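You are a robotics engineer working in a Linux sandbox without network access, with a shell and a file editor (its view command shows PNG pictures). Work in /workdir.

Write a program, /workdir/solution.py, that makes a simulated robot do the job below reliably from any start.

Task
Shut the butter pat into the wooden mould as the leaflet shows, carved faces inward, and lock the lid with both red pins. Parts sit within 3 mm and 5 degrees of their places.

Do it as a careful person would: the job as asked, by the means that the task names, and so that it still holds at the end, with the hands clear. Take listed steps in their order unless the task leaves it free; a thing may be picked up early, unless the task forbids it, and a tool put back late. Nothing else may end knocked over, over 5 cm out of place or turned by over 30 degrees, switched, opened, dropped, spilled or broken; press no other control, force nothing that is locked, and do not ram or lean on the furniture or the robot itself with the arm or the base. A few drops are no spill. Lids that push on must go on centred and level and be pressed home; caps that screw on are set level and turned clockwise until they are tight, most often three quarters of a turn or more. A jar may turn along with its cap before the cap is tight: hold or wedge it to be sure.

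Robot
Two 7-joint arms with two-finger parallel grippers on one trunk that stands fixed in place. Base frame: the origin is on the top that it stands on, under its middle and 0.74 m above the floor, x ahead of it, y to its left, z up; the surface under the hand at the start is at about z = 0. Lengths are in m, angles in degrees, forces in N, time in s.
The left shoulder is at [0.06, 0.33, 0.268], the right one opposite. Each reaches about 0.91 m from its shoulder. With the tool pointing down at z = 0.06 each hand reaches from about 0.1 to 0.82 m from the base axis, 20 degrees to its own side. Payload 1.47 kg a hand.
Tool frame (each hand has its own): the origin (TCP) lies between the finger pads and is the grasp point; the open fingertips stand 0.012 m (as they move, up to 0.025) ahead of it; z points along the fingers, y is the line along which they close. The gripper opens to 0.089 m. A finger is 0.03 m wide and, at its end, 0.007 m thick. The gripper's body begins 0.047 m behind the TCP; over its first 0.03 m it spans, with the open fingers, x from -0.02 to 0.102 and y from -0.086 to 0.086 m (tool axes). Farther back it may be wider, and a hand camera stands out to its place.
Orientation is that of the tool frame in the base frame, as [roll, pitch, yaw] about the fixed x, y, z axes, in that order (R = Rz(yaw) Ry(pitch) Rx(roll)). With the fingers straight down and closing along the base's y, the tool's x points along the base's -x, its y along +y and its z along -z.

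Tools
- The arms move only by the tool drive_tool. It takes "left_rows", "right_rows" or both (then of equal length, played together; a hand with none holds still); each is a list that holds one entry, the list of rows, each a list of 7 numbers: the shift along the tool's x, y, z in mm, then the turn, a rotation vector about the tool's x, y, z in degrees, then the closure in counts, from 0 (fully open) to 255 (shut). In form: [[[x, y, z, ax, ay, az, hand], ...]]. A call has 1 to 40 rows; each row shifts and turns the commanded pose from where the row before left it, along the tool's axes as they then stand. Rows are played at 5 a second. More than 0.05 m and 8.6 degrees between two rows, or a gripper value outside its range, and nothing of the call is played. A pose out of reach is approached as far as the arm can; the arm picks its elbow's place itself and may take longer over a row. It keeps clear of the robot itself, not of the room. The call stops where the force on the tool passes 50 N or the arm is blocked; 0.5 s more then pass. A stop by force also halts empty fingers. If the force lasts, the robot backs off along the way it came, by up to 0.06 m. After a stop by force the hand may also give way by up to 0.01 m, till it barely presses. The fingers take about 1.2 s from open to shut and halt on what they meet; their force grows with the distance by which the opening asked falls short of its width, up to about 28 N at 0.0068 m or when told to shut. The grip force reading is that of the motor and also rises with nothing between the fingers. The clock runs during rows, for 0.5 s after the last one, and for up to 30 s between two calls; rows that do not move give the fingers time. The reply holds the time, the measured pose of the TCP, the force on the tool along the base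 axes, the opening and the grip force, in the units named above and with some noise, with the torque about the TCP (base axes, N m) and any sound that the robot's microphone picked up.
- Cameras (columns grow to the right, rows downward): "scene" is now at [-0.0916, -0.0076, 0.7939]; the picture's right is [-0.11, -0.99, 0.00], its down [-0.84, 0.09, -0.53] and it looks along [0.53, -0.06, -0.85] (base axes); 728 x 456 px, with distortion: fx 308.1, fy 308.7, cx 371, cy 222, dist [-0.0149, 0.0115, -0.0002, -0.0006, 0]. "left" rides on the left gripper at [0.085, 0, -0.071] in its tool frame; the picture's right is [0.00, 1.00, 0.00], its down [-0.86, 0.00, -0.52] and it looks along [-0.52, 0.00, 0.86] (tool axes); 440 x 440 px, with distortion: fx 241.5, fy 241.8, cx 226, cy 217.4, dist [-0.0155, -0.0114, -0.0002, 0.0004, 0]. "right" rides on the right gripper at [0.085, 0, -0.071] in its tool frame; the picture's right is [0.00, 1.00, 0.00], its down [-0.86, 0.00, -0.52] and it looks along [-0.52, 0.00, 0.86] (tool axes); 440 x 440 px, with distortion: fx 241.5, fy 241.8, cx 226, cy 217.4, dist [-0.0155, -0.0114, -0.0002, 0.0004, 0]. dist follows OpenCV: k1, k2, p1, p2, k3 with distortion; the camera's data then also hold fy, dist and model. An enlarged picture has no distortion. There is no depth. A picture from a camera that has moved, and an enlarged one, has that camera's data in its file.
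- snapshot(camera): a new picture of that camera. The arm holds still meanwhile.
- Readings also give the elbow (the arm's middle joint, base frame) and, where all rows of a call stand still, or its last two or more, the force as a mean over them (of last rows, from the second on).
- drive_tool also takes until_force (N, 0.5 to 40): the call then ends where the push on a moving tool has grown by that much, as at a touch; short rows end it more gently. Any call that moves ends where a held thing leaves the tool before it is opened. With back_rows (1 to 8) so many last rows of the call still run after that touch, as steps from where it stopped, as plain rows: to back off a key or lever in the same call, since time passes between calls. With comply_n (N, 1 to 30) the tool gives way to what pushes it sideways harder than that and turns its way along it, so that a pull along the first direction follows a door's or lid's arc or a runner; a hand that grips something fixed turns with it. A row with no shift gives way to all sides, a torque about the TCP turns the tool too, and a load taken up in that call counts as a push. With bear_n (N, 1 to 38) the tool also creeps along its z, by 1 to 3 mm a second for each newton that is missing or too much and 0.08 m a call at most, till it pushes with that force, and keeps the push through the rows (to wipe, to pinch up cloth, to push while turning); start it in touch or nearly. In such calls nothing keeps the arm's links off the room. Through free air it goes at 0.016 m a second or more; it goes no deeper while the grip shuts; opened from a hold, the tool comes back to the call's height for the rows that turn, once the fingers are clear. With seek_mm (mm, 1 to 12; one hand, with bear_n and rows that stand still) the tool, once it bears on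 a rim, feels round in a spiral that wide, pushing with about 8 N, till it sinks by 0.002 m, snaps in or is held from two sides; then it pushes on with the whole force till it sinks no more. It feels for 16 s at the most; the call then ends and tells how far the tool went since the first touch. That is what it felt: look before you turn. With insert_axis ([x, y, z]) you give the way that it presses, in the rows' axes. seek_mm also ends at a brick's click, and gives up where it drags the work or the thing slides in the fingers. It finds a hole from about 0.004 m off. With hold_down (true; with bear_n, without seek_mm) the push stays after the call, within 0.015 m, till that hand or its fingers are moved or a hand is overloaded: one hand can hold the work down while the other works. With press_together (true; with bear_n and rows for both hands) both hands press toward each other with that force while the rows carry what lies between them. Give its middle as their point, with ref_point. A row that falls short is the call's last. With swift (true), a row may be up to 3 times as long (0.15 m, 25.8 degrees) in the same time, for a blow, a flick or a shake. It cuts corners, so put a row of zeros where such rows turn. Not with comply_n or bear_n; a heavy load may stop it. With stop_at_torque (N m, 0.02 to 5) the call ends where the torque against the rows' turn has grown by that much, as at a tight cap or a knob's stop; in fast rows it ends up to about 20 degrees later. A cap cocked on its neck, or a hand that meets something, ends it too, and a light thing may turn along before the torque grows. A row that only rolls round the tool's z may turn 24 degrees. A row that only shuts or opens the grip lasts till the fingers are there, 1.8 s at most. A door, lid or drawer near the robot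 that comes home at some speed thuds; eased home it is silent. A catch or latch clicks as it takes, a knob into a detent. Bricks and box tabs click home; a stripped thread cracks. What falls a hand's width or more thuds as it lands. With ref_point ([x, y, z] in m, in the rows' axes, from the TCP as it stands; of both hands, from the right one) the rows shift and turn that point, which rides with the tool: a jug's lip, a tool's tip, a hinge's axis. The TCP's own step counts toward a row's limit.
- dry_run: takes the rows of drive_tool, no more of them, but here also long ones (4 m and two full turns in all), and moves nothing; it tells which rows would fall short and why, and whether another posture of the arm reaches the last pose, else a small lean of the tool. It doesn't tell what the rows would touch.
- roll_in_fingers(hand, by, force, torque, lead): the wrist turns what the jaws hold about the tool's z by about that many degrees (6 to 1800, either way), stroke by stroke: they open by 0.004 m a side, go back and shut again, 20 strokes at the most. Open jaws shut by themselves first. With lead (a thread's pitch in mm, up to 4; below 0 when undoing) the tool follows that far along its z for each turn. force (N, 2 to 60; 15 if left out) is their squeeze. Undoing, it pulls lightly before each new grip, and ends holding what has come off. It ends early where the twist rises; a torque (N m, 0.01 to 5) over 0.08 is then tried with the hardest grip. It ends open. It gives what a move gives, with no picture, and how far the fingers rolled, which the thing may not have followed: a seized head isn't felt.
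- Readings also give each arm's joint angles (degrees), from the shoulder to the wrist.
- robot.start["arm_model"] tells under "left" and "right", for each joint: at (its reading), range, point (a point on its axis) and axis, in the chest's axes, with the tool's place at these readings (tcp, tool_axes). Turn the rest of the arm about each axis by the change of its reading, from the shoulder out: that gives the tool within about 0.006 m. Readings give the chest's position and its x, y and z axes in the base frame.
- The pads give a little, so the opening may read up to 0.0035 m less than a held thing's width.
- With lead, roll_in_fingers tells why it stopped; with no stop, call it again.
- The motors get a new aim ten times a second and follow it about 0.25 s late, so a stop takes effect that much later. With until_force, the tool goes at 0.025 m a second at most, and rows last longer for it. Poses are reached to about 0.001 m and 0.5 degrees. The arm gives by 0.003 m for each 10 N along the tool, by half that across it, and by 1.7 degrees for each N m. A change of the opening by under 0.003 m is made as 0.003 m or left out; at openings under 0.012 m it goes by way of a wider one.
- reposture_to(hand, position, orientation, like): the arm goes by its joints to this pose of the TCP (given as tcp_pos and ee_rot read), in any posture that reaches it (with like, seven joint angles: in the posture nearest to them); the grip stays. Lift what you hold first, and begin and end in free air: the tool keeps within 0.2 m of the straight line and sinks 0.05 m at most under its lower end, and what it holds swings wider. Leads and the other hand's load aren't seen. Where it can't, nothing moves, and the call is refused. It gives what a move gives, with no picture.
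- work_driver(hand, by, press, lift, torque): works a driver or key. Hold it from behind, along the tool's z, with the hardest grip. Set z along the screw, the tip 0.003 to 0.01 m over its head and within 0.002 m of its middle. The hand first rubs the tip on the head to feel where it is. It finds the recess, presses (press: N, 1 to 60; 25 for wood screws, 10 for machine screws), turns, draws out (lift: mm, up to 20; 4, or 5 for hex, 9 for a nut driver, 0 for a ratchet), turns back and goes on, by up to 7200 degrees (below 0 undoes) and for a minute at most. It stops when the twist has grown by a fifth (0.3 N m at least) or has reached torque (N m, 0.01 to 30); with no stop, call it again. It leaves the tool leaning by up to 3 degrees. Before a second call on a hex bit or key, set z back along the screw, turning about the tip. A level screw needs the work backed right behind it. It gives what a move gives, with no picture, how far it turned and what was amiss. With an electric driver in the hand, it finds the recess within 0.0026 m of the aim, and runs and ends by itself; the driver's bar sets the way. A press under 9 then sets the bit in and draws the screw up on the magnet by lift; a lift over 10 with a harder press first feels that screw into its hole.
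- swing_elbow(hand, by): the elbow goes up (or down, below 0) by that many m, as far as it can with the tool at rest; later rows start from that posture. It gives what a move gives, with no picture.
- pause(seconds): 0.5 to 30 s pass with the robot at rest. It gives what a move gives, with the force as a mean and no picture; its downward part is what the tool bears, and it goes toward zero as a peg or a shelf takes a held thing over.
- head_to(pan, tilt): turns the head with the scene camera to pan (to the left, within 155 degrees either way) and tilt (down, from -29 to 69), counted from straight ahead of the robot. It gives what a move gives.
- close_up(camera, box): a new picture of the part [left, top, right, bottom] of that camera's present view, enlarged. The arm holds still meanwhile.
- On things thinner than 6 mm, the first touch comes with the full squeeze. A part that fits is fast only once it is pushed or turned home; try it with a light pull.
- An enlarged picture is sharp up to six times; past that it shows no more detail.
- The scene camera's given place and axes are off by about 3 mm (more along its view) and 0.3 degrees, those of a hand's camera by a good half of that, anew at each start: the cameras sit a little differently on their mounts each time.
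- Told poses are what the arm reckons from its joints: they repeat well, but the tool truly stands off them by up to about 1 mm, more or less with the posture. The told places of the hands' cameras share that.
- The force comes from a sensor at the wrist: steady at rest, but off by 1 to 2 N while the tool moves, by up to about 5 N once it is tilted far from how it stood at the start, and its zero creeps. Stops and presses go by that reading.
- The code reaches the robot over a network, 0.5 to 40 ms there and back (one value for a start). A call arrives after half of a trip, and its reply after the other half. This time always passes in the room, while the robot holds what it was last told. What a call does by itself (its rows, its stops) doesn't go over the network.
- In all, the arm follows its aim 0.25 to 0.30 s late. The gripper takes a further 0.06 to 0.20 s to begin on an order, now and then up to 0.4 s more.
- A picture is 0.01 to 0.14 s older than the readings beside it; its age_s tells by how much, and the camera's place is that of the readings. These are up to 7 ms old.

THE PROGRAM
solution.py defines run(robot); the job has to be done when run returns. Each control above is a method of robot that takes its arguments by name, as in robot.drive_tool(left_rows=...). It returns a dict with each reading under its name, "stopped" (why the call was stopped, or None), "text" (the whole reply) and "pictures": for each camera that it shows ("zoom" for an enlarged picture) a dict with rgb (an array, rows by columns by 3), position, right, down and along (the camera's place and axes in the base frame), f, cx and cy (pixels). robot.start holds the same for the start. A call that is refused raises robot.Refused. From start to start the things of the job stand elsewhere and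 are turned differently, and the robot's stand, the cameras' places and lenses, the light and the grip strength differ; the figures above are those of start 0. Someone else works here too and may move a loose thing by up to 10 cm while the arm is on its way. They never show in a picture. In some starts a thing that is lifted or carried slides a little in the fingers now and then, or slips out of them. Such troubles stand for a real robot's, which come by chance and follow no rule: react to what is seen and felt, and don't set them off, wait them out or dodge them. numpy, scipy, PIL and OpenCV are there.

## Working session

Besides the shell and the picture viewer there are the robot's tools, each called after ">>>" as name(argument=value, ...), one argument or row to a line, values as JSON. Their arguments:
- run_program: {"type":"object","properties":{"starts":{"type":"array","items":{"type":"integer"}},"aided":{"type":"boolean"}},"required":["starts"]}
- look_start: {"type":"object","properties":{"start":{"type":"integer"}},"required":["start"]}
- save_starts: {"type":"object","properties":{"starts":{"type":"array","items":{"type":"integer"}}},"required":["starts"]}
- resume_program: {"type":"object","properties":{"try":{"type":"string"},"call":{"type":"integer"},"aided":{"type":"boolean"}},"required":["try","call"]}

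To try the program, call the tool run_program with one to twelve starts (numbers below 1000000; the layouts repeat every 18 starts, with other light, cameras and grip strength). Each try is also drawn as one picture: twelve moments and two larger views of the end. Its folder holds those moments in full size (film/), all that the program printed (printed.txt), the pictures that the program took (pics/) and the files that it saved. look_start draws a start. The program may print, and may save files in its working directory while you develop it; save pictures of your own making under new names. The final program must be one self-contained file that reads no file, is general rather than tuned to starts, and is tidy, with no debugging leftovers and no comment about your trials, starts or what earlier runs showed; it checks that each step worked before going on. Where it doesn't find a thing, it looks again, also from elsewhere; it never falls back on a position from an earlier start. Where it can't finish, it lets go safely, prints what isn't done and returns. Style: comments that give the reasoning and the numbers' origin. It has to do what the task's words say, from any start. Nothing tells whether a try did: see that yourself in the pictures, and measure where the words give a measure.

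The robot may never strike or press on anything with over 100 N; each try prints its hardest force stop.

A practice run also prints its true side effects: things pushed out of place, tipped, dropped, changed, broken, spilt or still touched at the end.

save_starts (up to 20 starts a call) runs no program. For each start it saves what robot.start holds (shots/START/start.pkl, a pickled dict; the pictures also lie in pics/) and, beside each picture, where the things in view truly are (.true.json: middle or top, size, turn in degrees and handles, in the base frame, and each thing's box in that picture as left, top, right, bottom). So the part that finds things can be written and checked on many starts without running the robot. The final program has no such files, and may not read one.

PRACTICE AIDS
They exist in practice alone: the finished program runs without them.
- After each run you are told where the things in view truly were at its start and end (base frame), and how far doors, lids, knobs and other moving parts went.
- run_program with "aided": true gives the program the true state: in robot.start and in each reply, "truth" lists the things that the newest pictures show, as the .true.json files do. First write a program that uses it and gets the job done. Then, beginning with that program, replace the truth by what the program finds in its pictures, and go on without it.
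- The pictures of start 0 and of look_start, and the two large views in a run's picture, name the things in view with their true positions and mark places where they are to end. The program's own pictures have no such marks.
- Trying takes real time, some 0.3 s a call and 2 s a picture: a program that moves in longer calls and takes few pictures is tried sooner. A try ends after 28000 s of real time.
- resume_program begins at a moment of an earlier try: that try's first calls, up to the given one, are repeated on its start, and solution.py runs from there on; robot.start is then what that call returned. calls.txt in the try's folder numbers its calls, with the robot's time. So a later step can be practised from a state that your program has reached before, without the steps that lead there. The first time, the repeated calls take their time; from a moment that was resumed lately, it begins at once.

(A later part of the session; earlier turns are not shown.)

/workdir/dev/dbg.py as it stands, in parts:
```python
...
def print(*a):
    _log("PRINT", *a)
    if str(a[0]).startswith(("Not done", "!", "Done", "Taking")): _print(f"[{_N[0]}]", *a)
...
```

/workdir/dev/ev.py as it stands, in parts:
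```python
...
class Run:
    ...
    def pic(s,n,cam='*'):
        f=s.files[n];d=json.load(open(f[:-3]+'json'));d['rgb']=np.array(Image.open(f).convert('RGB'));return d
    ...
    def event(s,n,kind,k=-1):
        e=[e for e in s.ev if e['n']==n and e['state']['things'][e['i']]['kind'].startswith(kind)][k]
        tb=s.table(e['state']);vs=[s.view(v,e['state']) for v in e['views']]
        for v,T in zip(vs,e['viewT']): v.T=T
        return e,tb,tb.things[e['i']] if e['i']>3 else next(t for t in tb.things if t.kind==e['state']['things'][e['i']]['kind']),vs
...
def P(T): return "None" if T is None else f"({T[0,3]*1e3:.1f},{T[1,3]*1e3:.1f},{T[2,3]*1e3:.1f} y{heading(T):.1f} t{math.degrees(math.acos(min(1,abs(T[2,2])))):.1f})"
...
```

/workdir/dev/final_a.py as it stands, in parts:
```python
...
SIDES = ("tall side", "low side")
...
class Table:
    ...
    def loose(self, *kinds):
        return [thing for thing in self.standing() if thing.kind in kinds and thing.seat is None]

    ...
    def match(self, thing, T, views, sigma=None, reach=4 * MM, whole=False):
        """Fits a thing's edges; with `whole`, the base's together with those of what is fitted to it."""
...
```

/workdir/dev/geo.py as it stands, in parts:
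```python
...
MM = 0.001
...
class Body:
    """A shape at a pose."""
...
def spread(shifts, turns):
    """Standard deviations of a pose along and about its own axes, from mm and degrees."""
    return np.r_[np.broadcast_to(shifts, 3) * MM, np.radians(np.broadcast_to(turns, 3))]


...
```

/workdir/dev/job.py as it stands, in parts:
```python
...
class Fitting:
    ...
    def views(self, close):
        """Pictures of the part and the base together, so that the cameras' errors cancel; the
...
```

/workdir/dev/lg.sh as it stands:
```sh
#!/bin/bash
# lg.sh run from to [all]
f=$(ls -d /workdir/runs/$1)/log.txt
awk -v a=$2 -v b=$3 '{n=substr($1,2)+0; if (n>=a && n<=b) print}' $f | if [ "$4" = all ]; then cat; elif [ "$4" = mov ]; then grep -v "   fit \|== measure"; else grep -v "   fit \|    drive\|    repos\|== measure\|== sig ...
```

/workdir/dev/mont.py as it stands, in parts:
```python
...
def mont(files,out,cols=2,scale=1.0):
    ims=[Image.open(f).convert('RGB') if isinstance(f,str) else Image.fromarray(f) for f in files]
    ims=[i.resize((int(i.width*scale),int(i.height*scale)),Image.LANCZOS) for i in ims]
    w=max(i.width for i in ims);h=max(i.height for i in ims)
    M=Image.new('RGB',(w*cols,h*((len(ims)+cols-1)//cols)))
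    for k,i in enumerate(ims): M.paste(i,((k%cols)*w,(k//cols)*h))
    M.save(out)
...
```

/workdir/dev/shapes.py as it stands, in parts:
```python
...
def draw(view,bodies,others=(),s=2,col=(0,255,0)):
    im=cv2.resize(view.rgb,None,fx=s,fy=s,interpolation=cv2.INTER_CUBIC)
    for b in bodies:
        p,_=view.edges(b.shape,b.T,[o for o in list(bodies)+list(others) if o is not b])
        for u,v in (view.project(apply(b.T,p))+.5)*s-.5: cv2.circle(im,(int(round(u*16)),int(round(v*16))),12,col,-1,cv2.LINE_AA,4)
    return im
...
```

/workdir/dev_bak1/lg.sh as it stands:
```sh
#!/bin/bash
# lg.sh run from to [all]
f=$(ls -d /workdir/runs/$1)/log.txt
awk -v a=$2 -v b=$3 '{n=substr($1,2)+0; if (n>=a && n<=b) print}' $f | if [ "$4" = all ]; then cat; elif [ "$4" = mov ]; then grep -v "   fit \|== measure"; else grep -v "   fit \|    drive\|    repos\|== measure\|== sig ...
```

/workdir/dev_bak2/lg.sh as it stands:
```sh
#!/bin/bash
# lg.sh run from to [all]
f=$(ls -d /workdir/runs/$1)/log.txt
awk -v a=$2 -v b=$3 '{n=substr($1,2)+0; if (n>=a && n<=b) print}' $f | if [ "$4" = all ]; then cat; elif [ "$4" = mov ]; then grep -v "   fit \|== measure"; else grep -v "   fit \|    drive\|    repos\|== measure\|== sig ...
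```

```bash
cd /workdir; dev/lg.sh 025_start112 0 45 all | grep -v "drive\|repos" | cut -c1-170 | awk '!/   fit /||/\[(2[0-9]|3[0-9]) /' | head -90; dev/lg.sh 025_start112 410 475 all | grep -v "drive\|repos" | grep -v "   fit .* 2 " | cut -c1-170 | tail -70
```

```text
[0 0s] == begin 
[6 7s] == survey 
[17 19s]       leaflet (831.2,276.1,0.2 y-5.4 t0.1)  
[17 19s]       base (481.8,-147.2,1.5 y128.9 t0.3)  
[17 19s]       board (748.1,-25.0,0.6 y0.1 t0.3)  
[17 19s]       rack (169.6,-30.2,0.8 y-5.0 t0.1)  
[17 19s]       tall side (171.6,1.8,10.8 y-4.6 t1.4) unfaced 
[17 19s]       tall side (166.9,-59.6,10.7 y-5.0 t0.1) unfaced 
[17 19s]       low side (161.6,-119.9,10.8 y-4.9 t0.4) unfaced 
[17 19s]       low side (181.0,60.8,10.9 y-4.9 t0.3) unfaced 
[17 19s]       lid (723.4,72.3,14.2 y172.4 t0.4)  
[17 19s]       butter (745.5,-206.9,1.6 y0.0 t3.6)  
[17 19s]       pin (833.1,-89.8,28.1 y90.1 t0.3)  
[17 19s]       pin (768.1,-89.9,27.8 y90.1 t0.3)  
[17 19s] == run tall side
[17 19s] == lodged tall side
[17 19s] == read_faces  tall side
[20 38s]      fit rack 1 m0.54 q0.47 s0.36 (168.8,-31.8,0.4 y-4.9 t0.1) [-0.66 -1.67 -0.41  0.04  0.01  0.09]
[20 38s]      fit rack 1 m0.57 q0.55 s0.41 (163.6,-25.5,1.8 y-5.0 t0.2) [-0.07  0.65  1.76  0.15  0.02 -0.05]
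[20 38s]      fit tall side 1 m0.22 q0.22 s0.92 (172.5,3.5,10.7 y-4.9 t1.3) [ 0.72  1.76 -0.08 -0.07  0.01 -0.24]
[20 38s]      fit tall side 1 m0.40 q0.41 s0.92 (169.4,-62.4,10.5 y-4.8 t0.9) [ 2.74 -2.58 -0.28  0.96  0.01  0.17]
[20 38s]      fit low side 1 m0.50 q0.46 s0.75 (162.1,-121.8,10.7 y-4.9 t1.3) [ 0.72 -1.83 -0.16  1.67 -0.01 -0.08]
[20 38s]      fit low side 1 m0.33 q0.31 s0.71 (183.1,63.7,10.9 y-4.9 t0.5) [ 1.85  3.03  0.   -0.22  0.04  0.06]
[20 38s]      fit tall side 1 m0.22 q0.22 s0.92 (172.5,3.5,10.7 y-4.9 t1.3) [ 0.72  1.76 -0.08 -0.07  0.01 -0.24]
[20 38s]      fit tall side 1 m0.20 q0.21 s0.84 (160.3,-122.3,10.9 y-4.7 t0.3) [-1.06 -2.48  0.08  0.14 -0.01  0.11]
[20 38s]      fit low side 1 m0.34 q0.34 s0.91 (166.5,-62.1,10.7 y-4.8 t1.0) [-0.13 -2.5  -0.05 -0.93  0.04  0.21]
[20 38s]      fit low side 1 m0.33 q0.31 s0.71 (183.1,63.7,10.9 y-4.9 t0.5) [ 1.85  3.03  0.   -0.22  0.04  0.06]
[20 38s]      fit tall side 1 m0.22 q0.22 s0.92 (172.5,3.5,10.7 y-4.9 t1.3) [ 0.72  1.76 -0.08 -0.07  0.01 -0.24]
[20 38s]      fit tall side 1 m0.20 q0.22 s0.86 (181.6,59.6,11.0 y-3.5 t0.1) [ 0.72 -1.18  0.11  0.22  0.03  1.46]
[20 38s]      fit low side 1 m0.34 q0.34 s0.91 (166.5,-62.1,10.7 y-4.8 t1.0) [-0.13 -2.5  -0.05 -0.93  0.04  0.21]
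[20 38s]      fit low side 1 m0.46 q0.43 s0.82 (162.9,-120.8,10.8 y-4.9 t2.1) [ 1.42 -0.72 -0.    2.49 -0.    0.01]
[20 38s]      fit tall side 1 m0.40 q0.41 s0.92 (169.4,-62.4,10.5 y-4.8 t0.9) [ 2.74 -2.58 -0.28  0.96  0.01  0.17]
[20 38s]      fit tall side 1 m0.22 q0.26 s0.84 (160.3,-122.1,10.9 y-4.7 t0.2) [-1.08 -2.24  0.1   0.31 -0.02  0.14]
[20 38s]      fit low side 1 m0.45 q0.41 s0.91 (170.1,-1.0,10.3 y-4.7 t1.7) [-1.26 -2.89 -0.43  0.37  0.01 -0.09]
[20 38s]      fit low side 1 m0.33 q0.31 s0.71 (183.1,63.7,10.9 y-4.9 t0.5) [ 1.85  3.03  0.   -0.22  0.04  0.06]
[20 38s]      fit tall side 1 m0.40 q0.41 s0.92 (169.4,-62.4,10.5 y-4.8 t0.9) [ 2.74 -2.58 -0.28  0.96  0.01  0.17]
[20 38s]      fit tall side 1 m0.20 q0.22 s0.86 (181.6,59.6,11.0 y-3.5 t0.1) [ 0.72 -1.18  0.11  0.22  0.03  1.46]
[20 38s]      fit low side 1 m0.45 q0.41 s0.91 (170.1,-1.0,10.3 y-4.7 t1.7) [-1.26 -2.89 -0.43  0.37  0.01 -0.09]
[20 38s]      fit low side 1 m0.50 q0.46 s0.75 (162.1,-121.8,10.7 y-4.9 t1.3) [ 0.72 -1.83 -0.16  1.67 -0.01 -0.08]
[20 38s]      fit tall side 1 m0.20 q0.21 s0.84 (160.3,-122.3,10.9 y-4.7 t0.3) [-1.06 -2.48  0.08  0.14 -0.01  0.11]
[20 38s]      fit tall side 1 m0.20 q0.22 s0.86 (181.6,59.6,11.0 y-3.5 t0.1) [ 0.72 -1.18  0.11  0.22  0.03  1.46]
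[20 38s]      fit low side 1 m0.45 q0.41 s0.91 (170.1,-1.0,10.3 y-4.7 t1.7) [-1.26 -2.89 -0.43  0.37  0.01 -0.09]
[20 38s]      fit low side 1 m0.34 q0.34 s0.91 (166.5,-62.1,10.7 y-4.8 t1.0) [-0.13 -2.5  -0.05 -0.93  0.04  0.21]
[20 38s]      fit tall side 1 m0.40 q0.41 s0.92 (169.4,-62.4,10.5 y-4.8 t0.9) [ 2.74 -2.58 -0.28  0.96  0.01  0.17]
[20 38s]      fit tall side 1 m0.20 q0.22 s0.86 (181.6,59.6,11.0 y-3.5 t0.1) [ 0.72 -1.18  0.11  0.22  0.03  1.46]
[20 38s]      fit low side 1 m0.45 q0.41 s0.91 (170.1,-1.0,10.3 y-4.7 t1.7) [-1.26 -2.89 -0.43  0.37  0.01 -0.09]
[20 38s]      fit low side 1 m0.50 q0.46 s0.75 (162.1,-121.8,10.7 y-4.9 t1.3) [ 0.72 -1.83 -0.16  1.67 -0.01 -0.08]
[20 38s]      fit tall side 1 m0.40 q0.41 s0.92 (169.4,-62.4,10.5 y-4.8 t0.9) [ 2.74 -2.58 -0.28  0.96  0.01  0.17]
[20 38s]      fit tall side 1 m0.20 q0.22 s0.86 (181.6,59.6,11.0 y-3.5 t0.1) [ 0.72 -1.18  0.11  0.22  0.03  1.46]
[20 38s]      fit low side 1 m0.45 q0.41 s0.91 (170.1,-1.0,10.3 y-4.7 t1.7) [-1.26 -2.89 -0.43  0.37  0.01 -0.09]
[20 38s]      fit low side 1 m0.50 q0.46 s0.75 (162.1,-121.8,10.7 y-4.9 t1.3) [ 0.72 -1.83 -0.16  1.67 -0.01 -0.08]
[22 40s]      fit rack 1 m0.58 q0.53 s0.41 (167.7,-31.5,0.8 y-5.0 t0.1) [-1.75 -1.46  0.03 -0.1   0.   -0.03]
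[22 40s]      fit rack 1 m0.79 q0.76 s0.41 (162.8,-31.1,1.3 y-4.9 t0.1) [-0.86  1.05  1.35 -0.13  0.03  0.11]
[22 40s]      fit rack 1 m0.45 q0.40 s0.39 (149.5,-30.0,0.5 y-4.9 t0.1) [-0.12  0.19  0.49 -0.08  0.01  2.08]
[22 40s]      fit tall side 1 m0.84 q0.82 s0.92 (160.5,-60.2,12.6 y-5.0 t0.2) [ 0.26  0.32  1.21  0.37 -0.01 -0.12]
[22 40s]      fit tall side 1 m0.81 q0.81 s0.76 (171.0,59.7,12.0 y-5.0 t0.3) [-3.03 -0.57  0.8   0.68 -0.04 -0.24]
[22 40s]      fit low side 1 m0.75 q0.75 s0.82 (165.8,0.0,12.6 y-5.0 t0.5) [ 1.11 -0.84  1.33 -0.75 -0.06 -0.53]
[22 40s]      fit low side 1 m0.82 q0.79 s0.82 (155.2,-120.2,12.3 y-4.8 t0.3) [ 0.16  0.64  0.7   0.2   0.05 -0.06]
[22 40s]      fit tall side 1 m0.84 q0.82 s0.92 (160.5,-60.2,12.6 y-5.0 t0.2) [ 0.26  0.32  1.21  0.37 -0.01 -0.12]
[22 40s]      fit tall side 1 m0.33 q0.36 s0.88 (165.5,-0.9,10.7 y-4.9 t2.1) [ 0.86 -1.79 -0.55 -3.32 -0.02 -0.34]
[22 40s]      fit low side 1 m0.36 q0.38 s0.78 (171.2,59.6,11.1 y-5.1 t0.2) [-2.86 -0.66 -0.07  0.24  0.08 -0.24]
[22 40s]      fit low side 1 m0.82 q0.79 s0.82 (155.2,-120.2,12.3 y-4.8 t0.3) [ 0.16  0.64  0.7   0.2   0.05 -0.06]
[22 40s]      fit tall side 1 m0.84 q0.82 s0.92 (160.5,-60.2,12.6 y-5.0 t0.2) [ 0.26  0.32  1.21  0.37 -0.01 -0.12]
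[22 40s]      fit tall side 1 m0.36 q0.41 s0.86 (155.3,-120.0,12.4 y-4.9 t0.3) [ 0.2   0.78  0.81  0.82 -0.03 -0.14]
[22 40s]      fit low side 1 m0.36 q0.38 s0.78 (171.2,59.6,11.1 y-5.1 t0.2) [-2.86 -0.66 -0.07  0.24  0.08 -0.24]
[22 40s]      fit low side 1 m0.75 q0.75 s0.82 (165.8,0.0,12.6 y-5.0 t0.5) [ 1.11 -0.84  1.33 -0.75 -0.06 -0.53]
[22 40s]      fit tall side 1 m0.81 q0.81 s0.76 (171.0,59.7,12.0 y-5.0 t0.3) [-3.03 -0.57  0.8   0.68 -0.04 -0.24]
[22 40s]      fit tall side 1 m0.33 q0.36 s0.88 (165.5,-0.9,10.7 y-4.9 t2.1) [ 0.86 -1.79 -0.55 -3.32 -0.02 -0.34]
[22 40s]      fit low side 1 m0.52 q0.54 s0.91 (160.3,-60.8,11.1 y-4.8 t1.4) [ 0.14 -0.37 -0.27 -1.22  0.03  0.13]
[22 40s]      fit low side 1 m0.77 q0.74 s0.86 (155.2,-120.2,12.3 y-4.8 t0.4) [ 0.15  0.61  0.68  0.16  0.05 -0.02]
[22 40s]      fit tall side 1 m0.81 q0.81 s0.76 (171.0,59.7,12.0 y-5.0 t0.3) [-3.03 -0.57  0.8   0.68 -0.04 -0.24]
[22 40s]      fit tall side 1 m0.34 q0.37 s0.84 (155.3,-120.0,12.3 y-4.9 t0.4) [ 0.2   0.85  0.72  0.95 -0.02 -0.17]
[22 40s]      fit low side 1 m0.52 q0.54 s0.91 (160.3,-60.8,11.1 y-4.8 t1.4) [ 0.14 -0.37 -0.27 -1.22  0.03  0.13]
[22 40s]      fit low side 1 m0.75 q0.75 s0.82 (165.8,0.0,12.6 y-5.0 t0.5) [ 1.11 -0.84  1.33 -0.75 -0.06 -0.53]
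[22 40s]      fit tall side 1 m0.33 q0.36 s0.88 (165.5,-0.9,10.7 y-4.9 t2.1) [ 0.86 -1.79 -0.55 -3.32 -0.02 -0.34]
[22 40s]      fit tall side 1 m0.34 q0.37 s0.84 (155.3,-120.0,12.3 y-4.9 t0.4) [ 0.2   0.85  0.72  0.95 -0.02 -0.17]
[22 40s]      fit low side 1 m0.52 q0.54 s0.91 (160.3,-60.8,11.1 y-4.8 t1.4) [ 0.14 -0.37 -0.27 -1.22  0.03  0.13]
[22 40s]      fit low side 1 m0.36 q0.38 s0.78 (171.2,59.6,11.1 y-5.1 t0.2) [-2.86 -0.66 -0.07  0.24  0.08 -0.24]
[22 40s]      fit tall side 1 m0.84 q0.82 s0.92 (160.5,-60.2,12.6 y-5.0 t0.2) [ 0.26  0.32  1.21  0.37 -0.01 -0.12]
[22 40s]      fit tall side 1 m0.81 q0.81 s0.76 (171.0,59.7,12.0 y-5.0 t0.3) [-3.03 -0.57  0.8   0.68 -0.04 -0.24]
[22 40s]      fit low side 1 m0.75 q0.75 s0.82 (165.8,0.0,12.6 y-5.0 t0.5) [ 1.11 -0.84  1.33 -0.75 -0.06 -0.53]
[22 40s]      fit low side 1 m0.82 q0.79 s0.82 (155.2,-120.2,12.3 y-4.8 t0.3) [ 0.16  0.64  0.7   0.2   0.05 -0.06]
[22 40s]      fit tall side 1 m0.84 q0.82 s0.92 (160.5,-60.2,12.6 y-5.0 t0.2) [ 0.26  0.32  1.21  0.37 -0.01 -0.12]
[22 40s]      fit tall side 1 m0.81 q0.81 s0.76 (171.0,59.7,12.0 y-5.0 t0.3) [-3.03 -0.57  0.8   0.68 -0.04 -0.24]
[22 40s]      fit low side 1 m0.75 q0.75 s0.82 (165.8,0.0,12.6 y-5.0 t0.5) [ 1.11 -0.84  1.33 -0.75 -0.06 -0.53]
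[22 40s]      fit low side 1 m0.83 q0.80 s0.80 (155.2,-120.2,12.3 y-4.8 t0.3) [ 0.16  0.63  0.7   0.18  0.04 -0.05]
[22 40s] == read_faces  tall side
[27 52s]      fit rack 1 m0.73 q0.70 s0.44 (165.9,-28.9,-0.4 y-4.7 t0.2) [ 2.88  2.41 -1.74 -0.05 -0.01  0.21]
[27 52s]      fit rack 1 m0.85 q0.84 s0.42 (165.8,-28.6,-0.9 y-4.8 t0.0) [ 0.88  0.53 -0.94 -0.03 -0.01  0.13]
[27 52s]      fit rack 1 m0.55 q0.52 s0.37 (166.2,-23.7,-0.9 y-4.7 t0.0) [-0.42 -2.67 -0.93 -0.01 -0.01  0.14]
[440 819s]      fit low side 1 m0.29 q0.28 s0.44 (464.9,-177.5,0.6 y129.5 t0.4) [ 1.22  0.08  0.02  0.   -0.    0.7 ]
[443 824s]      fit rack 1 m0.00 q0.00 s0.00 (163.1,-29.9,-1.1 y-5.1 t0.0) [0. 0. 0. 0. 0. 0.]
[443 824s]      fit rack 1 m0.00 q0.00 s0.00 (143.1,-49.9,0.0 y-17.1 t0.0) [0. 0. 0. 0. 0. 0.]
[443 824s]      fit rack 1 m0.00 q0.00 s0.00 (143.1,-47.9,0.0 y-17.1 t0.0) [0. 0. 0. 0. 0. 0.]
[443 824s]      fit rack 1 m0.00 q0.00 s0.00 (143.1,-45.9,0.0 y-17.1 t0.0) [0. 0. 0. 0. 0. 0.]
[443 824s]      fit low side 1 m0.20 q0.21 s0.16 (465.4,-179.2,0.6 y127.9 t0.3) [-0.47  0.74 -0.   -0.06 -0.01 -0.91]
[443 824s]      fit low side 1 m0.20 q0.21 s0.16 (465.4,-179.2,0.6 y127.9 t0.3) [-0.47  0.74 -0.   -0.06 -0.01 -0.91]
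[443 824s]      fit low side 1 m0.20 q0.21 s0.16 (465.4,-179.2,0.6 y127.9 t0.3) [-0.47  0.74 -0.   -0.06 -0.01 -0.91]
[446 829s]      fit rack 1 m0.00 q0.00 s0.00 (163.1,-29.9,-1.1 y-5.1 t0.0) [0. 0. 0. 0. 0. 0.]
[446 829s]      fit rack 1 m0.00 q0.00 s0.00 (143.1,-49.9,0.0 y-17.1 t0.0) [0. 0. 0. 0. 0. 0.]
[446 829s]      fit rack 1 m0.00 q0.00 s0.00 (143.1,-47.9,0.0 y-17.1 t0.0) [0. 0. 0. 0. 0. 0.]
[446 829s]      fit rack 1 m0.00 q0.00 s0.00 (143.1,-45.9,0.0 y-17.1 t0.0) [0. 0. 0. 0. 0. 0.]
[446 829s]      fit low side 1 m0.29 q0.27 s0.44 (465.1,-177.5,0.6 y129.6 t0.3) [ 1.08 -0.09 -0.02 -0.12 -0.01  0.79]
[446 829s]      fit low side 1 m0.29 q0.27 s0.44 (465.1,-177.5,0.6 y129.6 t0.3) [ 1.08 -0.09 -0.02 -0.12 -0.01  0.79]
[446 829s]      fit low side 1 m0.29 q0.27 s0.44 (465.1,-177.5,0.6 y129.6 t0.3) [ 1.08 -0.09 -0.02 -0.12 -0.01  0.79]
[446 829s] TROUBLE in read_faces the carved face of a low side can't be told
[446 829s] TROUBLE in lodged the carved face of a low side can't be told
[446 829s] TROUBLE in run the carved face of a low side can't be told
[446 829s] PRINT Taking stock again, as the carved face of a low side can't be told.
[446 829s] == recover low side
[446 829s] == clear_hand low side
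[446 829s] == survey 
[455 838s]       leaflet (831.2,276.1,0.2 y-5.4 t0.1)  
[455 838s]       base (477.2,-147.2,2.0 y128.9 t0.1)  
[455 838s]       board (748.1,-25.0,0.6 y0.1 t0.3)  
[455 838s]       rack (163.1,-29.9,-1.1 y-5.1 t0.0)  
[455 838s]       tall side (508.9,-121.7,12.2 y128.9 t0.2)  fitted
[455 838s]       tall side (445.4,-171.1,12.2 y-51.2 t0.2)  fitted
[455 838s]       low side (466.4,-178.3,0.0 y128.9 t0.0) unfaced 
[455 838s]       low side (452.3,-116.1,21.0 y-141.0 t0.5)  fitted
[455 838s]       lid (723.4,72.3,14.2 y172.4 t0.4)  
[455 838s]       butter (745.5,-206.9,1.6 y0.0 t3.6)  
[455 838s]       pin (833.1,-89.8,28.1 y90.1 t0.3)  
[455 838s]       pin (768.1,-89.9,27.8 y90.1 t0.3)  
[455 838s] == review 
[455 838s] == look_twice   0.13
[458 844s]      fit base 1 m0.89 q0.88 s0.59 (476.8,-146.5,1.9 y128.9 t0.2) [ 0.78 -0.12 -0.08  0.05 -0.18  0.03]
[463 854s]      fit base 1 m0.88 q0.87 s0.59 (474.4,-148.1,-1.9 y128.9 t0.2) [ 0.24  2.83 -3.76  0.12  0.01 -0.01]
[463 854s]       review True [  1.32  39.74  10.24  -0.27   0.2  179.92] [39.8  -0.28 18.84  0.11  0.57 90.17]
[463 854s] == run low side
[463 854s] == lodged low side
[463 854s] == read_faces  low side
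[465 856s]      fit rack 1 m0.00 q0.00 s0.00 (163.1,-29.9,-1.1 y-5.1 t0.0) [0. 0. 0. 0. 0. 0.]
[465 856s]      fit rack 1 m0.00 q0.00 s0.00 (143.1,-49.9,0.0 y-17.1 t0.0) [0. 0. 0. 0. 0. 0.]
[465 856s]      fit rack 1 m0.00 q0.00 s0.00 (143.1,-47.9,0.0 y-17.1 t0.0) [0. 0. 0. 0. 0. 0.]
[465 856s]      fit rack 1 m0.00 q0.00 s0.00 (143.1,-45.9,0.0 y-17.1 t0.0) [0. 0. 0. 0. 0. 0.]
[465 856s]      fit low side 1 m0.32 q0.30 s0.44 (465.1,-176.7,0.0 y129.6 t0.0) [ 2.03  0.04 -0.02 -0.07 -0.    0.78]
[465 856s]      fit low side 1 m0.32 q0.30 s0.44 (465.1,-176.7,0.0 y129.6 t0.0) [ 2.03  0.04 -0.02 -0.07 -0.    0.78]
[465 856s]      fit low side 1 m0.32 q0.30 s0.44 (465.1,-176.7,0.0 y129.6 t0.0) [ 2.03  0.04 -0.02 -0.07 -0.    0.78]
[468 861s]      fit rack 1 m0.00 q0.00 s0.00 (163.1,-29.9,-1.1 y-5.1 t0.0) [0. 0. 0. 0. 0. 0.]
[468 861s]      fit rack 1 m0.00 q0.00 s0.00 (143.1,-49.9,0.0 y-17.1 t0.0) [0. 0. 0. 0. 0. 0.]
[468 861s]      fit rack 1 m0.00 q0.00 s0.00 (143.1,-47.9,0.0 y-17.1 t0.0) [0. 0. 0. 0. 0. 0.]
[468 861s]      fit rack 1 m0.00 q0.00 s0.00 (143.1,-45.9,0.0 y-17.1 t0.0) [0. 0. 0. 0. 0. 0.]
[468 861s]      fit low side 1 m0.20 q0.21 s0.17 (465.2,-179.7,-0.0 y128.7 t0.0) [-0.29  1.87 -0.03 -0.03  0.01 -0.14]
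[468 861s]      fit low side 1 m0.20 q0.21 s0.17 (465.2,-179.7,-0.0 y128.7 t0.0) [-0.29  1.87 -0.03 -0.03  0.01 -0.14]
[468 861s]      fit low side 1 m0.20 q0.21 s0.17 (465.2,-179.7,-0.0 y128.7 t0.0) [-0.29  1.87 -0.03 -0.03  0.01 -0.14]
[471 865s]      fit rack 1 m0.00 q0.00 s0.00 (163.1,-29.9,-1.1 y-5.1 t0.0) [0. 0. 0. 0. 0. 0.]
[471 865s]      fit rack 1 m0.00 q0.00 s0.00 (143.1,-49.9,0.0 y-17.1 t0.0) [0. 0. 0. 0. 0. 0.]
[471 865s]      fit rack 1 m0.00 q0.00 s0.00 (143.1,-47.9,0.0 y-17.1 t0.0) [0. 0. 0. 0. 0. 0.]
[471 865s]      fit rack 1 m0.00 q0.00 s0.00 (143.1,-45.9,0.0 y-17.1 t0.0) [0. 0. 0. 0. 0. 0.]
[471 865s]      fit low side 1 m0.31 q0.30 s0.44 (465.0,-176.3,0.0 y129.3 t0.1) [ 2.48 -0.12 -0.    0.09  0.01  0.4 ]
[471 865s]      fit low side 1 m0.31 q0.30 s0.44 (465.0,-176.3,0.0 y129.3 t0.1) [ 2.48 -0.12 -0.    0.09  0.01  0.4 ]
[471 865s]      fit low side 1 m0.31 q0.30 s0.44 (465.0,-176.3,0.0 y129.3 t0.1) [ 2.48 -0.12 -0.    0.09  0.01  0.4 ]
[471 865s] TROUBLE in read_faces the carved face of a low side can't be told
[471 865s] TROUBLE in lodged the carved face of a low side can't be told
[471 865s] TROUBLE in run the carved face of a low side can't be told
[471 865s] PRINT Taking stock again, as the carved face of a low side can't be told.
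[471 865s] == recover low side
[471 865s] == clear_hand low side
[471 865s] == survey 
```

```bash
cd /workdir; dev/lg.sh 025_start112 395 437 mov | cut -c1-170 | head -60; cd dev; cat > q6.py <<'E'
from ev import *
R=Run('025_start112');e,tb,th,views=R.event(20,'rack',0)
v=views[0]
mont([draw(v,tb.loose(*SIDES)+[tb.rack],[],1.8),draw(R.event(22,'rack',0)[3][0],tb.loose(*SIDES)+[tb.rack],[],1.8)],'/workdir/pics/a.png',2,1)
print(R.log['last']['arms'][0]['correction'],R.log['last']['arms'][1]['correction'],e['views'])
E
python3 q6.py
```

```text
[395 718s]     repos r 0 (187.8,-849.4,369.3 y-75.5 t4.4) F[-0.4  0.1  0.5] o12.1 g0.1  dq8
[396 720s]     repos l 0 (533.2,452.5,474.5 y30.2 t9.3) F[0.5 0.6 0.4] o72.8 g0.0  dq1
[397 723s]     repos l 0 (488.8,67.2,93.4 y-1.5 t35.3) F[-0.1 -0.4  0.3] o72.8 g0.1  dq3
[397 723s] == hover low side
[400 725s]     drive l 4 (475.7,66.7,78.7 y-1.6 t35.3) F[ 0.1 -0.6  0.7] o72.8 g0.1  
[403 728s]     drive l 5 (460.9,68.0,57.5 y-1.6 t35.3) F[ 0.  -0.1  0.9] o72.8 g0.1  
[405 728s] == pick low side
[406 730s]     drive l 2 (456.9,67.2,52.3 y-1.2 t34.7) F[ 0.2 -0.3  0.6] o72.8 g0.1  
[407 732s]     drive l 6 (440.9,68.4,28.9 y-1.2 t34.8) F[ 0.  -0.2  0.3] o72.8 g0.1  
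[408 734s]     drive l 1 (441.1,68.4,29.2 y-1.2 t34.7) F[ 0.2 -0.4  0.8] o68.8 g27.4  
[409 736s]     drive l 6 (440.8,68.0,59.2 y-1.3 t34.9) F[-0.2 -0.6  0.7] o23.2 g1.4 stopped in row 6 (left hand): the held thing left the tool; the commanded pose is now 
[410 737s]     pause r 0 (188.4,-849.4,369.2 y-75.5 t4.1) F[-0.2  0.1  0.6] o12.1 g0.1  
[410 737s] TROUBLE in pick the low side has slipped out
[410 737s] TROUBLE in run the low side has slipped out
[410 737s] PRINT Taking stock again, as the low side has slipped out.
[410 737s] == recover low side
[410 737s] == clear_hand low side
[411 739s]     drive l 1 (440.6,68.4,59.1 y-1.2 t35.0) F[ 0.2 -0.3  0.5] o71.3 g0.0  
[411 739s] == withdraw low side
[412 741s]     drive l 6 (440.7,68.2,88.8 y-1.1 t35.0) F[-0.1 -0.5  0.3] o71.3 g0.1  
[413 744s]     drive l 16 (440.8,67.6,165.0 y-1.2 t35.0) F[-0.3 -0.4  0.3] o71.3 g0.1  
[413 744s] == retrieve  low side
[413 744s] == look_twice   0.15
[414 748s]     repos l 0 (505.3,-77.2,301.8 y48.5 t30.3) F[1.2 0.8 0. ] o71.3 g0.2  dq0
[415 749s]     repos l 0 (361.8,-81.4,182.3 y60.4 t56.1) F[1.6 1.  0.3] o71.3 g0.1  dq1
[417 752s]     repos l 0 (530.8,384.1,491.8 y71.3 t28.9) F[ 1.1  0.3 -0.1] o71.3 g0.1  dq1
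[418 755s]     repos l 0 (188.8,850.0,369.3 y75.3 t4.0) F[0.2 0.4 0.4] o71.3 g0.0  dq8
[419 759s]     repos r 0 (663.8,-359.7,455.6 y90.8 t31.2) F[-0.7 -1.4  1.6] o12.1 g0.0  dq1
[420 761s]     repos r 0 (536.7,-81.7,183.7 y120.5 t55.9) F[-1.4 -0.4  2.1] o12.1 g0.1  dq2
[421 761s]       found None True
[421 761s] == survey 
[422 794s]     repos r 0 (574.3,-232.2,266.1 y78.2 t33.8) F[-1.3 -0.6  1.4] o12.1 g0.2  dq4
[423 796s]     repos r 0 (475.7,-574.5,468.3 y7.8 t17.6) F[-0.3 -0.7  0.8] o12.1 g0.1  dq3
[424 798s]     repos r 0 (187.5,-849.7,368.8 y-75.5 t4.0) F[-0.3  0.1  0.3] o12.1 g0.0  dq8
[430 798s]       leaflet (831.2,276.1,0.2 y-5.4 t0.1)  
[430 798s]       base (475.9,-148.1,-0.6 y129.0 t0.1)  
[430 798s]       board (748.1,-25.0,0.6 y0.1 t0.3)  
[430 798s]       rack (163.1,-29.9,-1.1 y-5.1 t0.0)  
[430 798s]       tall side (507.6,-122.6,9.7 y129.0 t0.1)  fitted
[430 798s]       tall side (444.1,-172.1,9.6 y-51.1 t0.3)  fitted
[430 798s]       low side (465.7,-178.4,0.6 y128.8 t0.4) unfaced 
[430 798s]       low side (451.0,-117.1,18.3 y-140.8 t0.5)  fitted
[430 798s]       lid (723.4,72.3,14.2 y172.4 t0.4)  
[430 798s]       butter (745.5,-206.9,1.6 y0.0 t3.6)  
[430 798s]       pin (833.1,-89.8,28.1 y90.1 t0.3)  
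[430 798s]       pin (768.1,-89.9,27.8 y90.1 t0.3)  
[430 798s] == review 
[430 798s] == look_twice   0.13
[431 804s]     repos r 0 (524.6,-436.5,430.6 y-70.6 t22.5) F[ 0.5  1.2 -0.3] o12.1 g0.0  dq3
[432 807s]     repos r 0 (388.9,0.6,209.6 y-59.9 t56.0) F[ 1.1  1.3 -0.4] o12.1 g0.2  dq2
[434 809s]     repos r 0 (522.8,-439.1,433.6 y-70.9 t21.6) F[ 0.5  1.4 -0.1] o12.1 g0.1  dq5
[435 811s]     repos r 0 (187.0,-850.8,369.4 y-75.5 t4.3) F[-0.3  0.   0.5] o12.1 g0.1  dq7
[436 814s]     repos l 0 (569.0,452.4,463.2 y-34.0 t18.7) F[-0.1  1.   0.2] o71.3 g0.1  dq1
[437 817s]     repos l 0 (561.5,3.2,209.2 y-119.5 t56.1) F[-0.2  0.3  0.4] o71.3 g0.1  dq2
[[ 1. -0.  0.  0.]
 [ 0.  1.  0.  0.]
 [-0. -0.  1.  0.]
 [ 0.  0.  0.  1.]] [[1. 0. 0. 0.]
 [0. 1. 0. 0.]
 [0. 0. 1. 0.]
 [0. 0. 0. 1.]] [(20, 'right')]
```

View /workdir/pics/a.png

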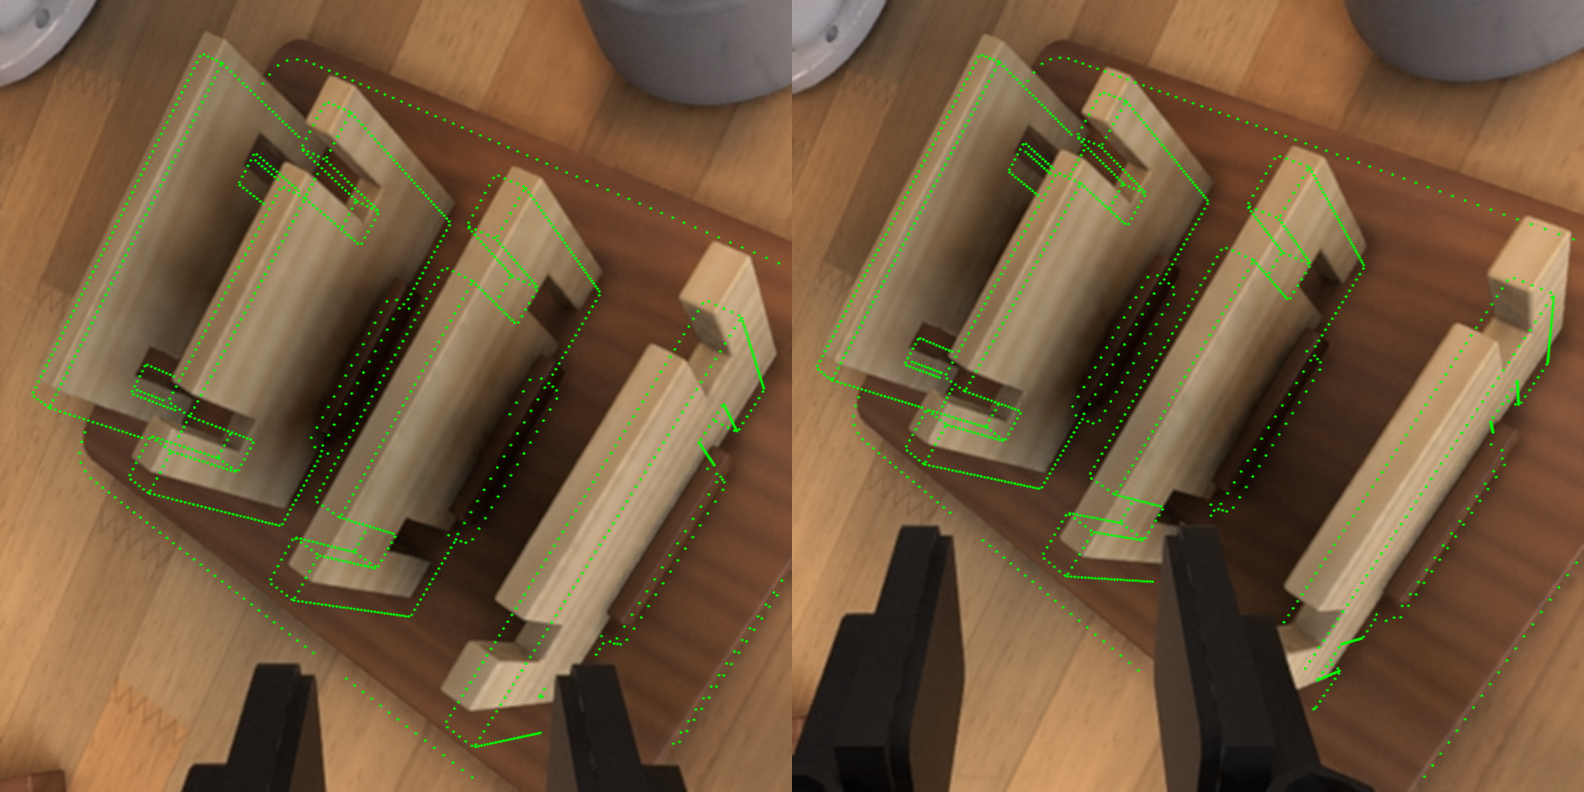

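```bash
cd /workdir; dev/lg.sh 025_start112 414 421 all | grep "fit" | sort -k8 -t' ' | awk '{print}' | grep -v "low side 2 m0.[0-4]" | cut -c1-150 | head -30; cd dev; cat > q6.py <<'E'
from ev import *
R=Run('025_start112')
es=[e for e in R.ev if e['n']==421 and e['state']['things'][e['i']]['kind']=='low side']
k=int(np.argmax([e['match'] for e in es]));e,tb,th,views=R.event(421,'low',k);print(e['match'],P(e['T']),e['views'])
ims=[draw(v,[Body(th.shape,e['T']),tb.base],[],1.5) for v in views]
ims+=[cv2.resize(R.pic(n)['rgb'],None,fx=1.5,fy=1.5) for n in (2,5)]
ims=[Image.fromarray(i) if isinstance(i,np.ndarray) else i for i in ims]
mont(ims,'/workdir/pics/a.png',2,1)
E
python3 q6.py; cat mont.py
```

```text
[416 749s]      fit base 1 m0.33 q0.33 s0.17 (458.1,-162.6,-0.1 y129.1 t0.1) [ 0.05  0.08  0.02 -0.01 -0.   -0.18]
[416 749s]      fit base 1 m0.35 q0.33 s0.23 (485.9,-141.4,0.0 y134.3 t0.1) [-0.16  5.83  0.03 -0.04 -0.08 -4.64]
[416 749s]      fit base 1 m0.38 q0.37 s0.14 (458.2,-162.6,-0.1 y129.3 t0.1) [-0.07 -0.61 -0.12  0.01  0.06 -1.67]
[416 749s]      fit base 1 m0.73 q0.63 s0.17 (479.3,-146.4,-0.1 y130.2 t0.2) [ 1.09  8.19 -0.1  -0.07 -0.07 -4.17]
[416 749s]      fit base 1 m0.80 q0.72 s0.19 (475.4,-148.5,-0.3 y128.9 t0.0) [-1.03  1.22 -0.27 -0.   -0.03 -2.06]
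[416 749s]      fit base 1 m0.82 q0.71 s0.18 (475.5,-148.3,1.6 y129.0 t0.1) [-0.65 -1.9  -0.16 -0.11 -0.18  0.  ]
[416 749s]      fit base 1 m0.90 q0.83 s0.18 (475.9,-148.1,-0.6 y129.0 t0.1) [ 0.   -0.6  -0.32 -0.04 -0.07  0.08]
[421 761s]      fit base 1 m0.96 q0.90 s0.18 (474.2,-147.8,0.4 y128.8 t0.2) [ 1.34  1.05  0.96 -0.09  0.21 -0.19]
[421 761s]      fit low side 2 m0.50 q0.50 s1.00 (419.4,69.5,8.8 y89.2 t84.6) [  4.08 -14.98   0.83 -12.61  -0.51   1.29]
[421 761s]      fit low side 2 m0.64 q0.65 s1.00 (419.0,69.0,4.4 y88.4 t89.6) [ 0.   -0.02  0.01 -0.01  0.    0.01]
[421 761s]      fit low side 2 m0.64 q0.65 s1.00 (419.0,69.0,4.4 y88.4 t89.6) [ 0.09 -0.56  0.79  0.41 -1.57  0.19]
[421 761s]      fit low side 2 m0.64 q0.66 s1.00 (418.9,70.8,5.7 y88.5 t88.6) [-0.01  0.02 -0.    0.03 -0.   -0.  ]
[421 761s]      fit low side 2 m0.65 q0.66 s1.00 (418.9,70.8,5.7 y88.5 t88.5) [ 1.2  -3.11 -0.2  -3.95 -0.76  0.2 ]
[421 761s]      fit low side 2 m0.65 q0.66 s1.00 (418.9,70.8,5.7 y88.5 t88.7) [ 1.04  2.33 -4.21 19.4   5.73  2.21]
0.6465938872907394 (418.9,70.8,5.7 y88.5 t88.5) [(416, 'left'), (421, 'right')]
import sys
from PIL import Image
def mont(files,out,cols=2,scale=1.0):
    ims=[Image.open(f).convert('RGB') if isinstance(f,str) else Image.fromarray(f) for f in files]
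    ims=[i.resize((int(i.width*scale),int(i.height*scale)),Image.LANCZOS) for i in ims]
    w=max(i.width for i in ims);h=max(i.height for i in ims)
    M=Image.new('RGB',(w*cols,h*((len(ims)+cols-1)//cols)))
    for k,i in enumerate(ims): M.paste(i,((k%cols)*w,(k//cols)*h))
    M.save(out)
if __name__=='__main__':
    mont(sys.argv[4:],sys.argv[1],int(sys.argv[2]),float(sys.argv[3]))Traceback (most recent call last):
  File "/workdir/dev/q6.py", line 8, in <module>
    mont(ims,'/workdir/pics/a.png',2,1)
    ~~~~^^^^^^^^^^^^^^^^^^^^^^^^^^^^^^^
  File "/workdir/dev/mont.py", line 4, in mont
    ims=[Image.open(f).convert('RGB') if isinstance(f,str) else Image.fromarray(f) for f in files]
                                                                ~~~~~~~~~~~~~~~^^^
    return frombuffer(mode, size, obj, "raw", rawmode, 0, 1)
    return frombytes(mode, size, data, decoder_name, args)
    im.frombytes(data, decoder_name, decoder_args)
    ~~~~~~~~~~~~^^^^^^^^^^^^^^^^^^^^^^^^^^^^^^^^^^
    s = d.decode(data)
TypeError: a bytes-like object is required, not 'Image'
```

View /workdir/pics/a.png

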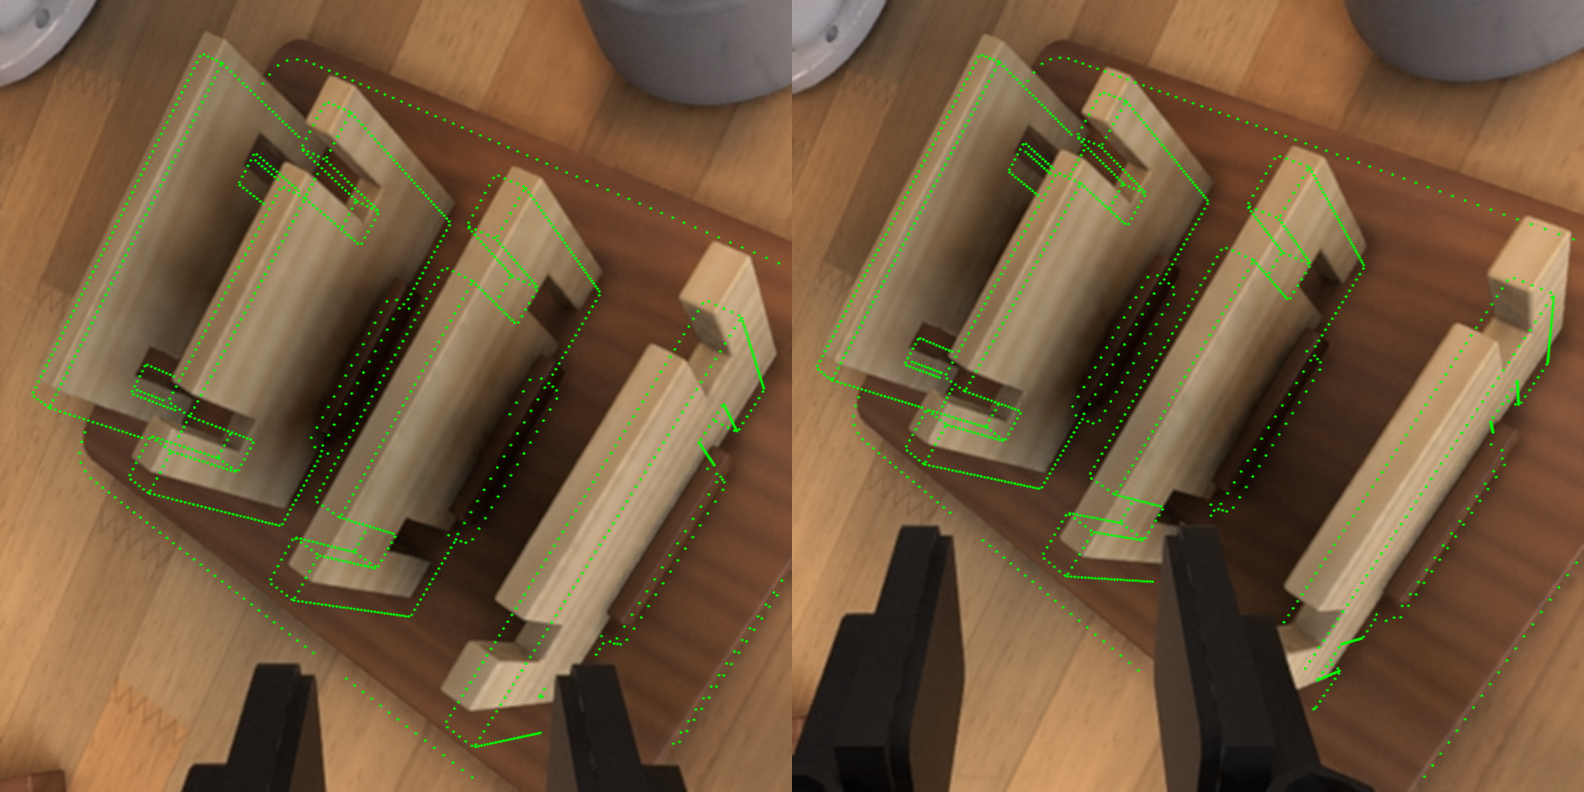

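```bash
cd /workdir/dev; sed -i '/Image.fromarray(i) if/d' q6.py; cat >> q6.py <<'E'
for vs in (views[:1],views[1:]):
    f=tb.match(th,e['T'],vs,spread(4,5),3*MM);print(f.merit,P(f.T))
E
python3 q6.py
```

```text
0.6465938872907394 (418.9,70.8,5.7 y88.5 t88.5) [(416, 'left'), (421, 'right')]
0.8723916338607005 (419.0,68.9,4.6 y88.4 t89.6)
0.9165597992684136 (420.3,68.9,8.8 y88.5 t90.0)
```

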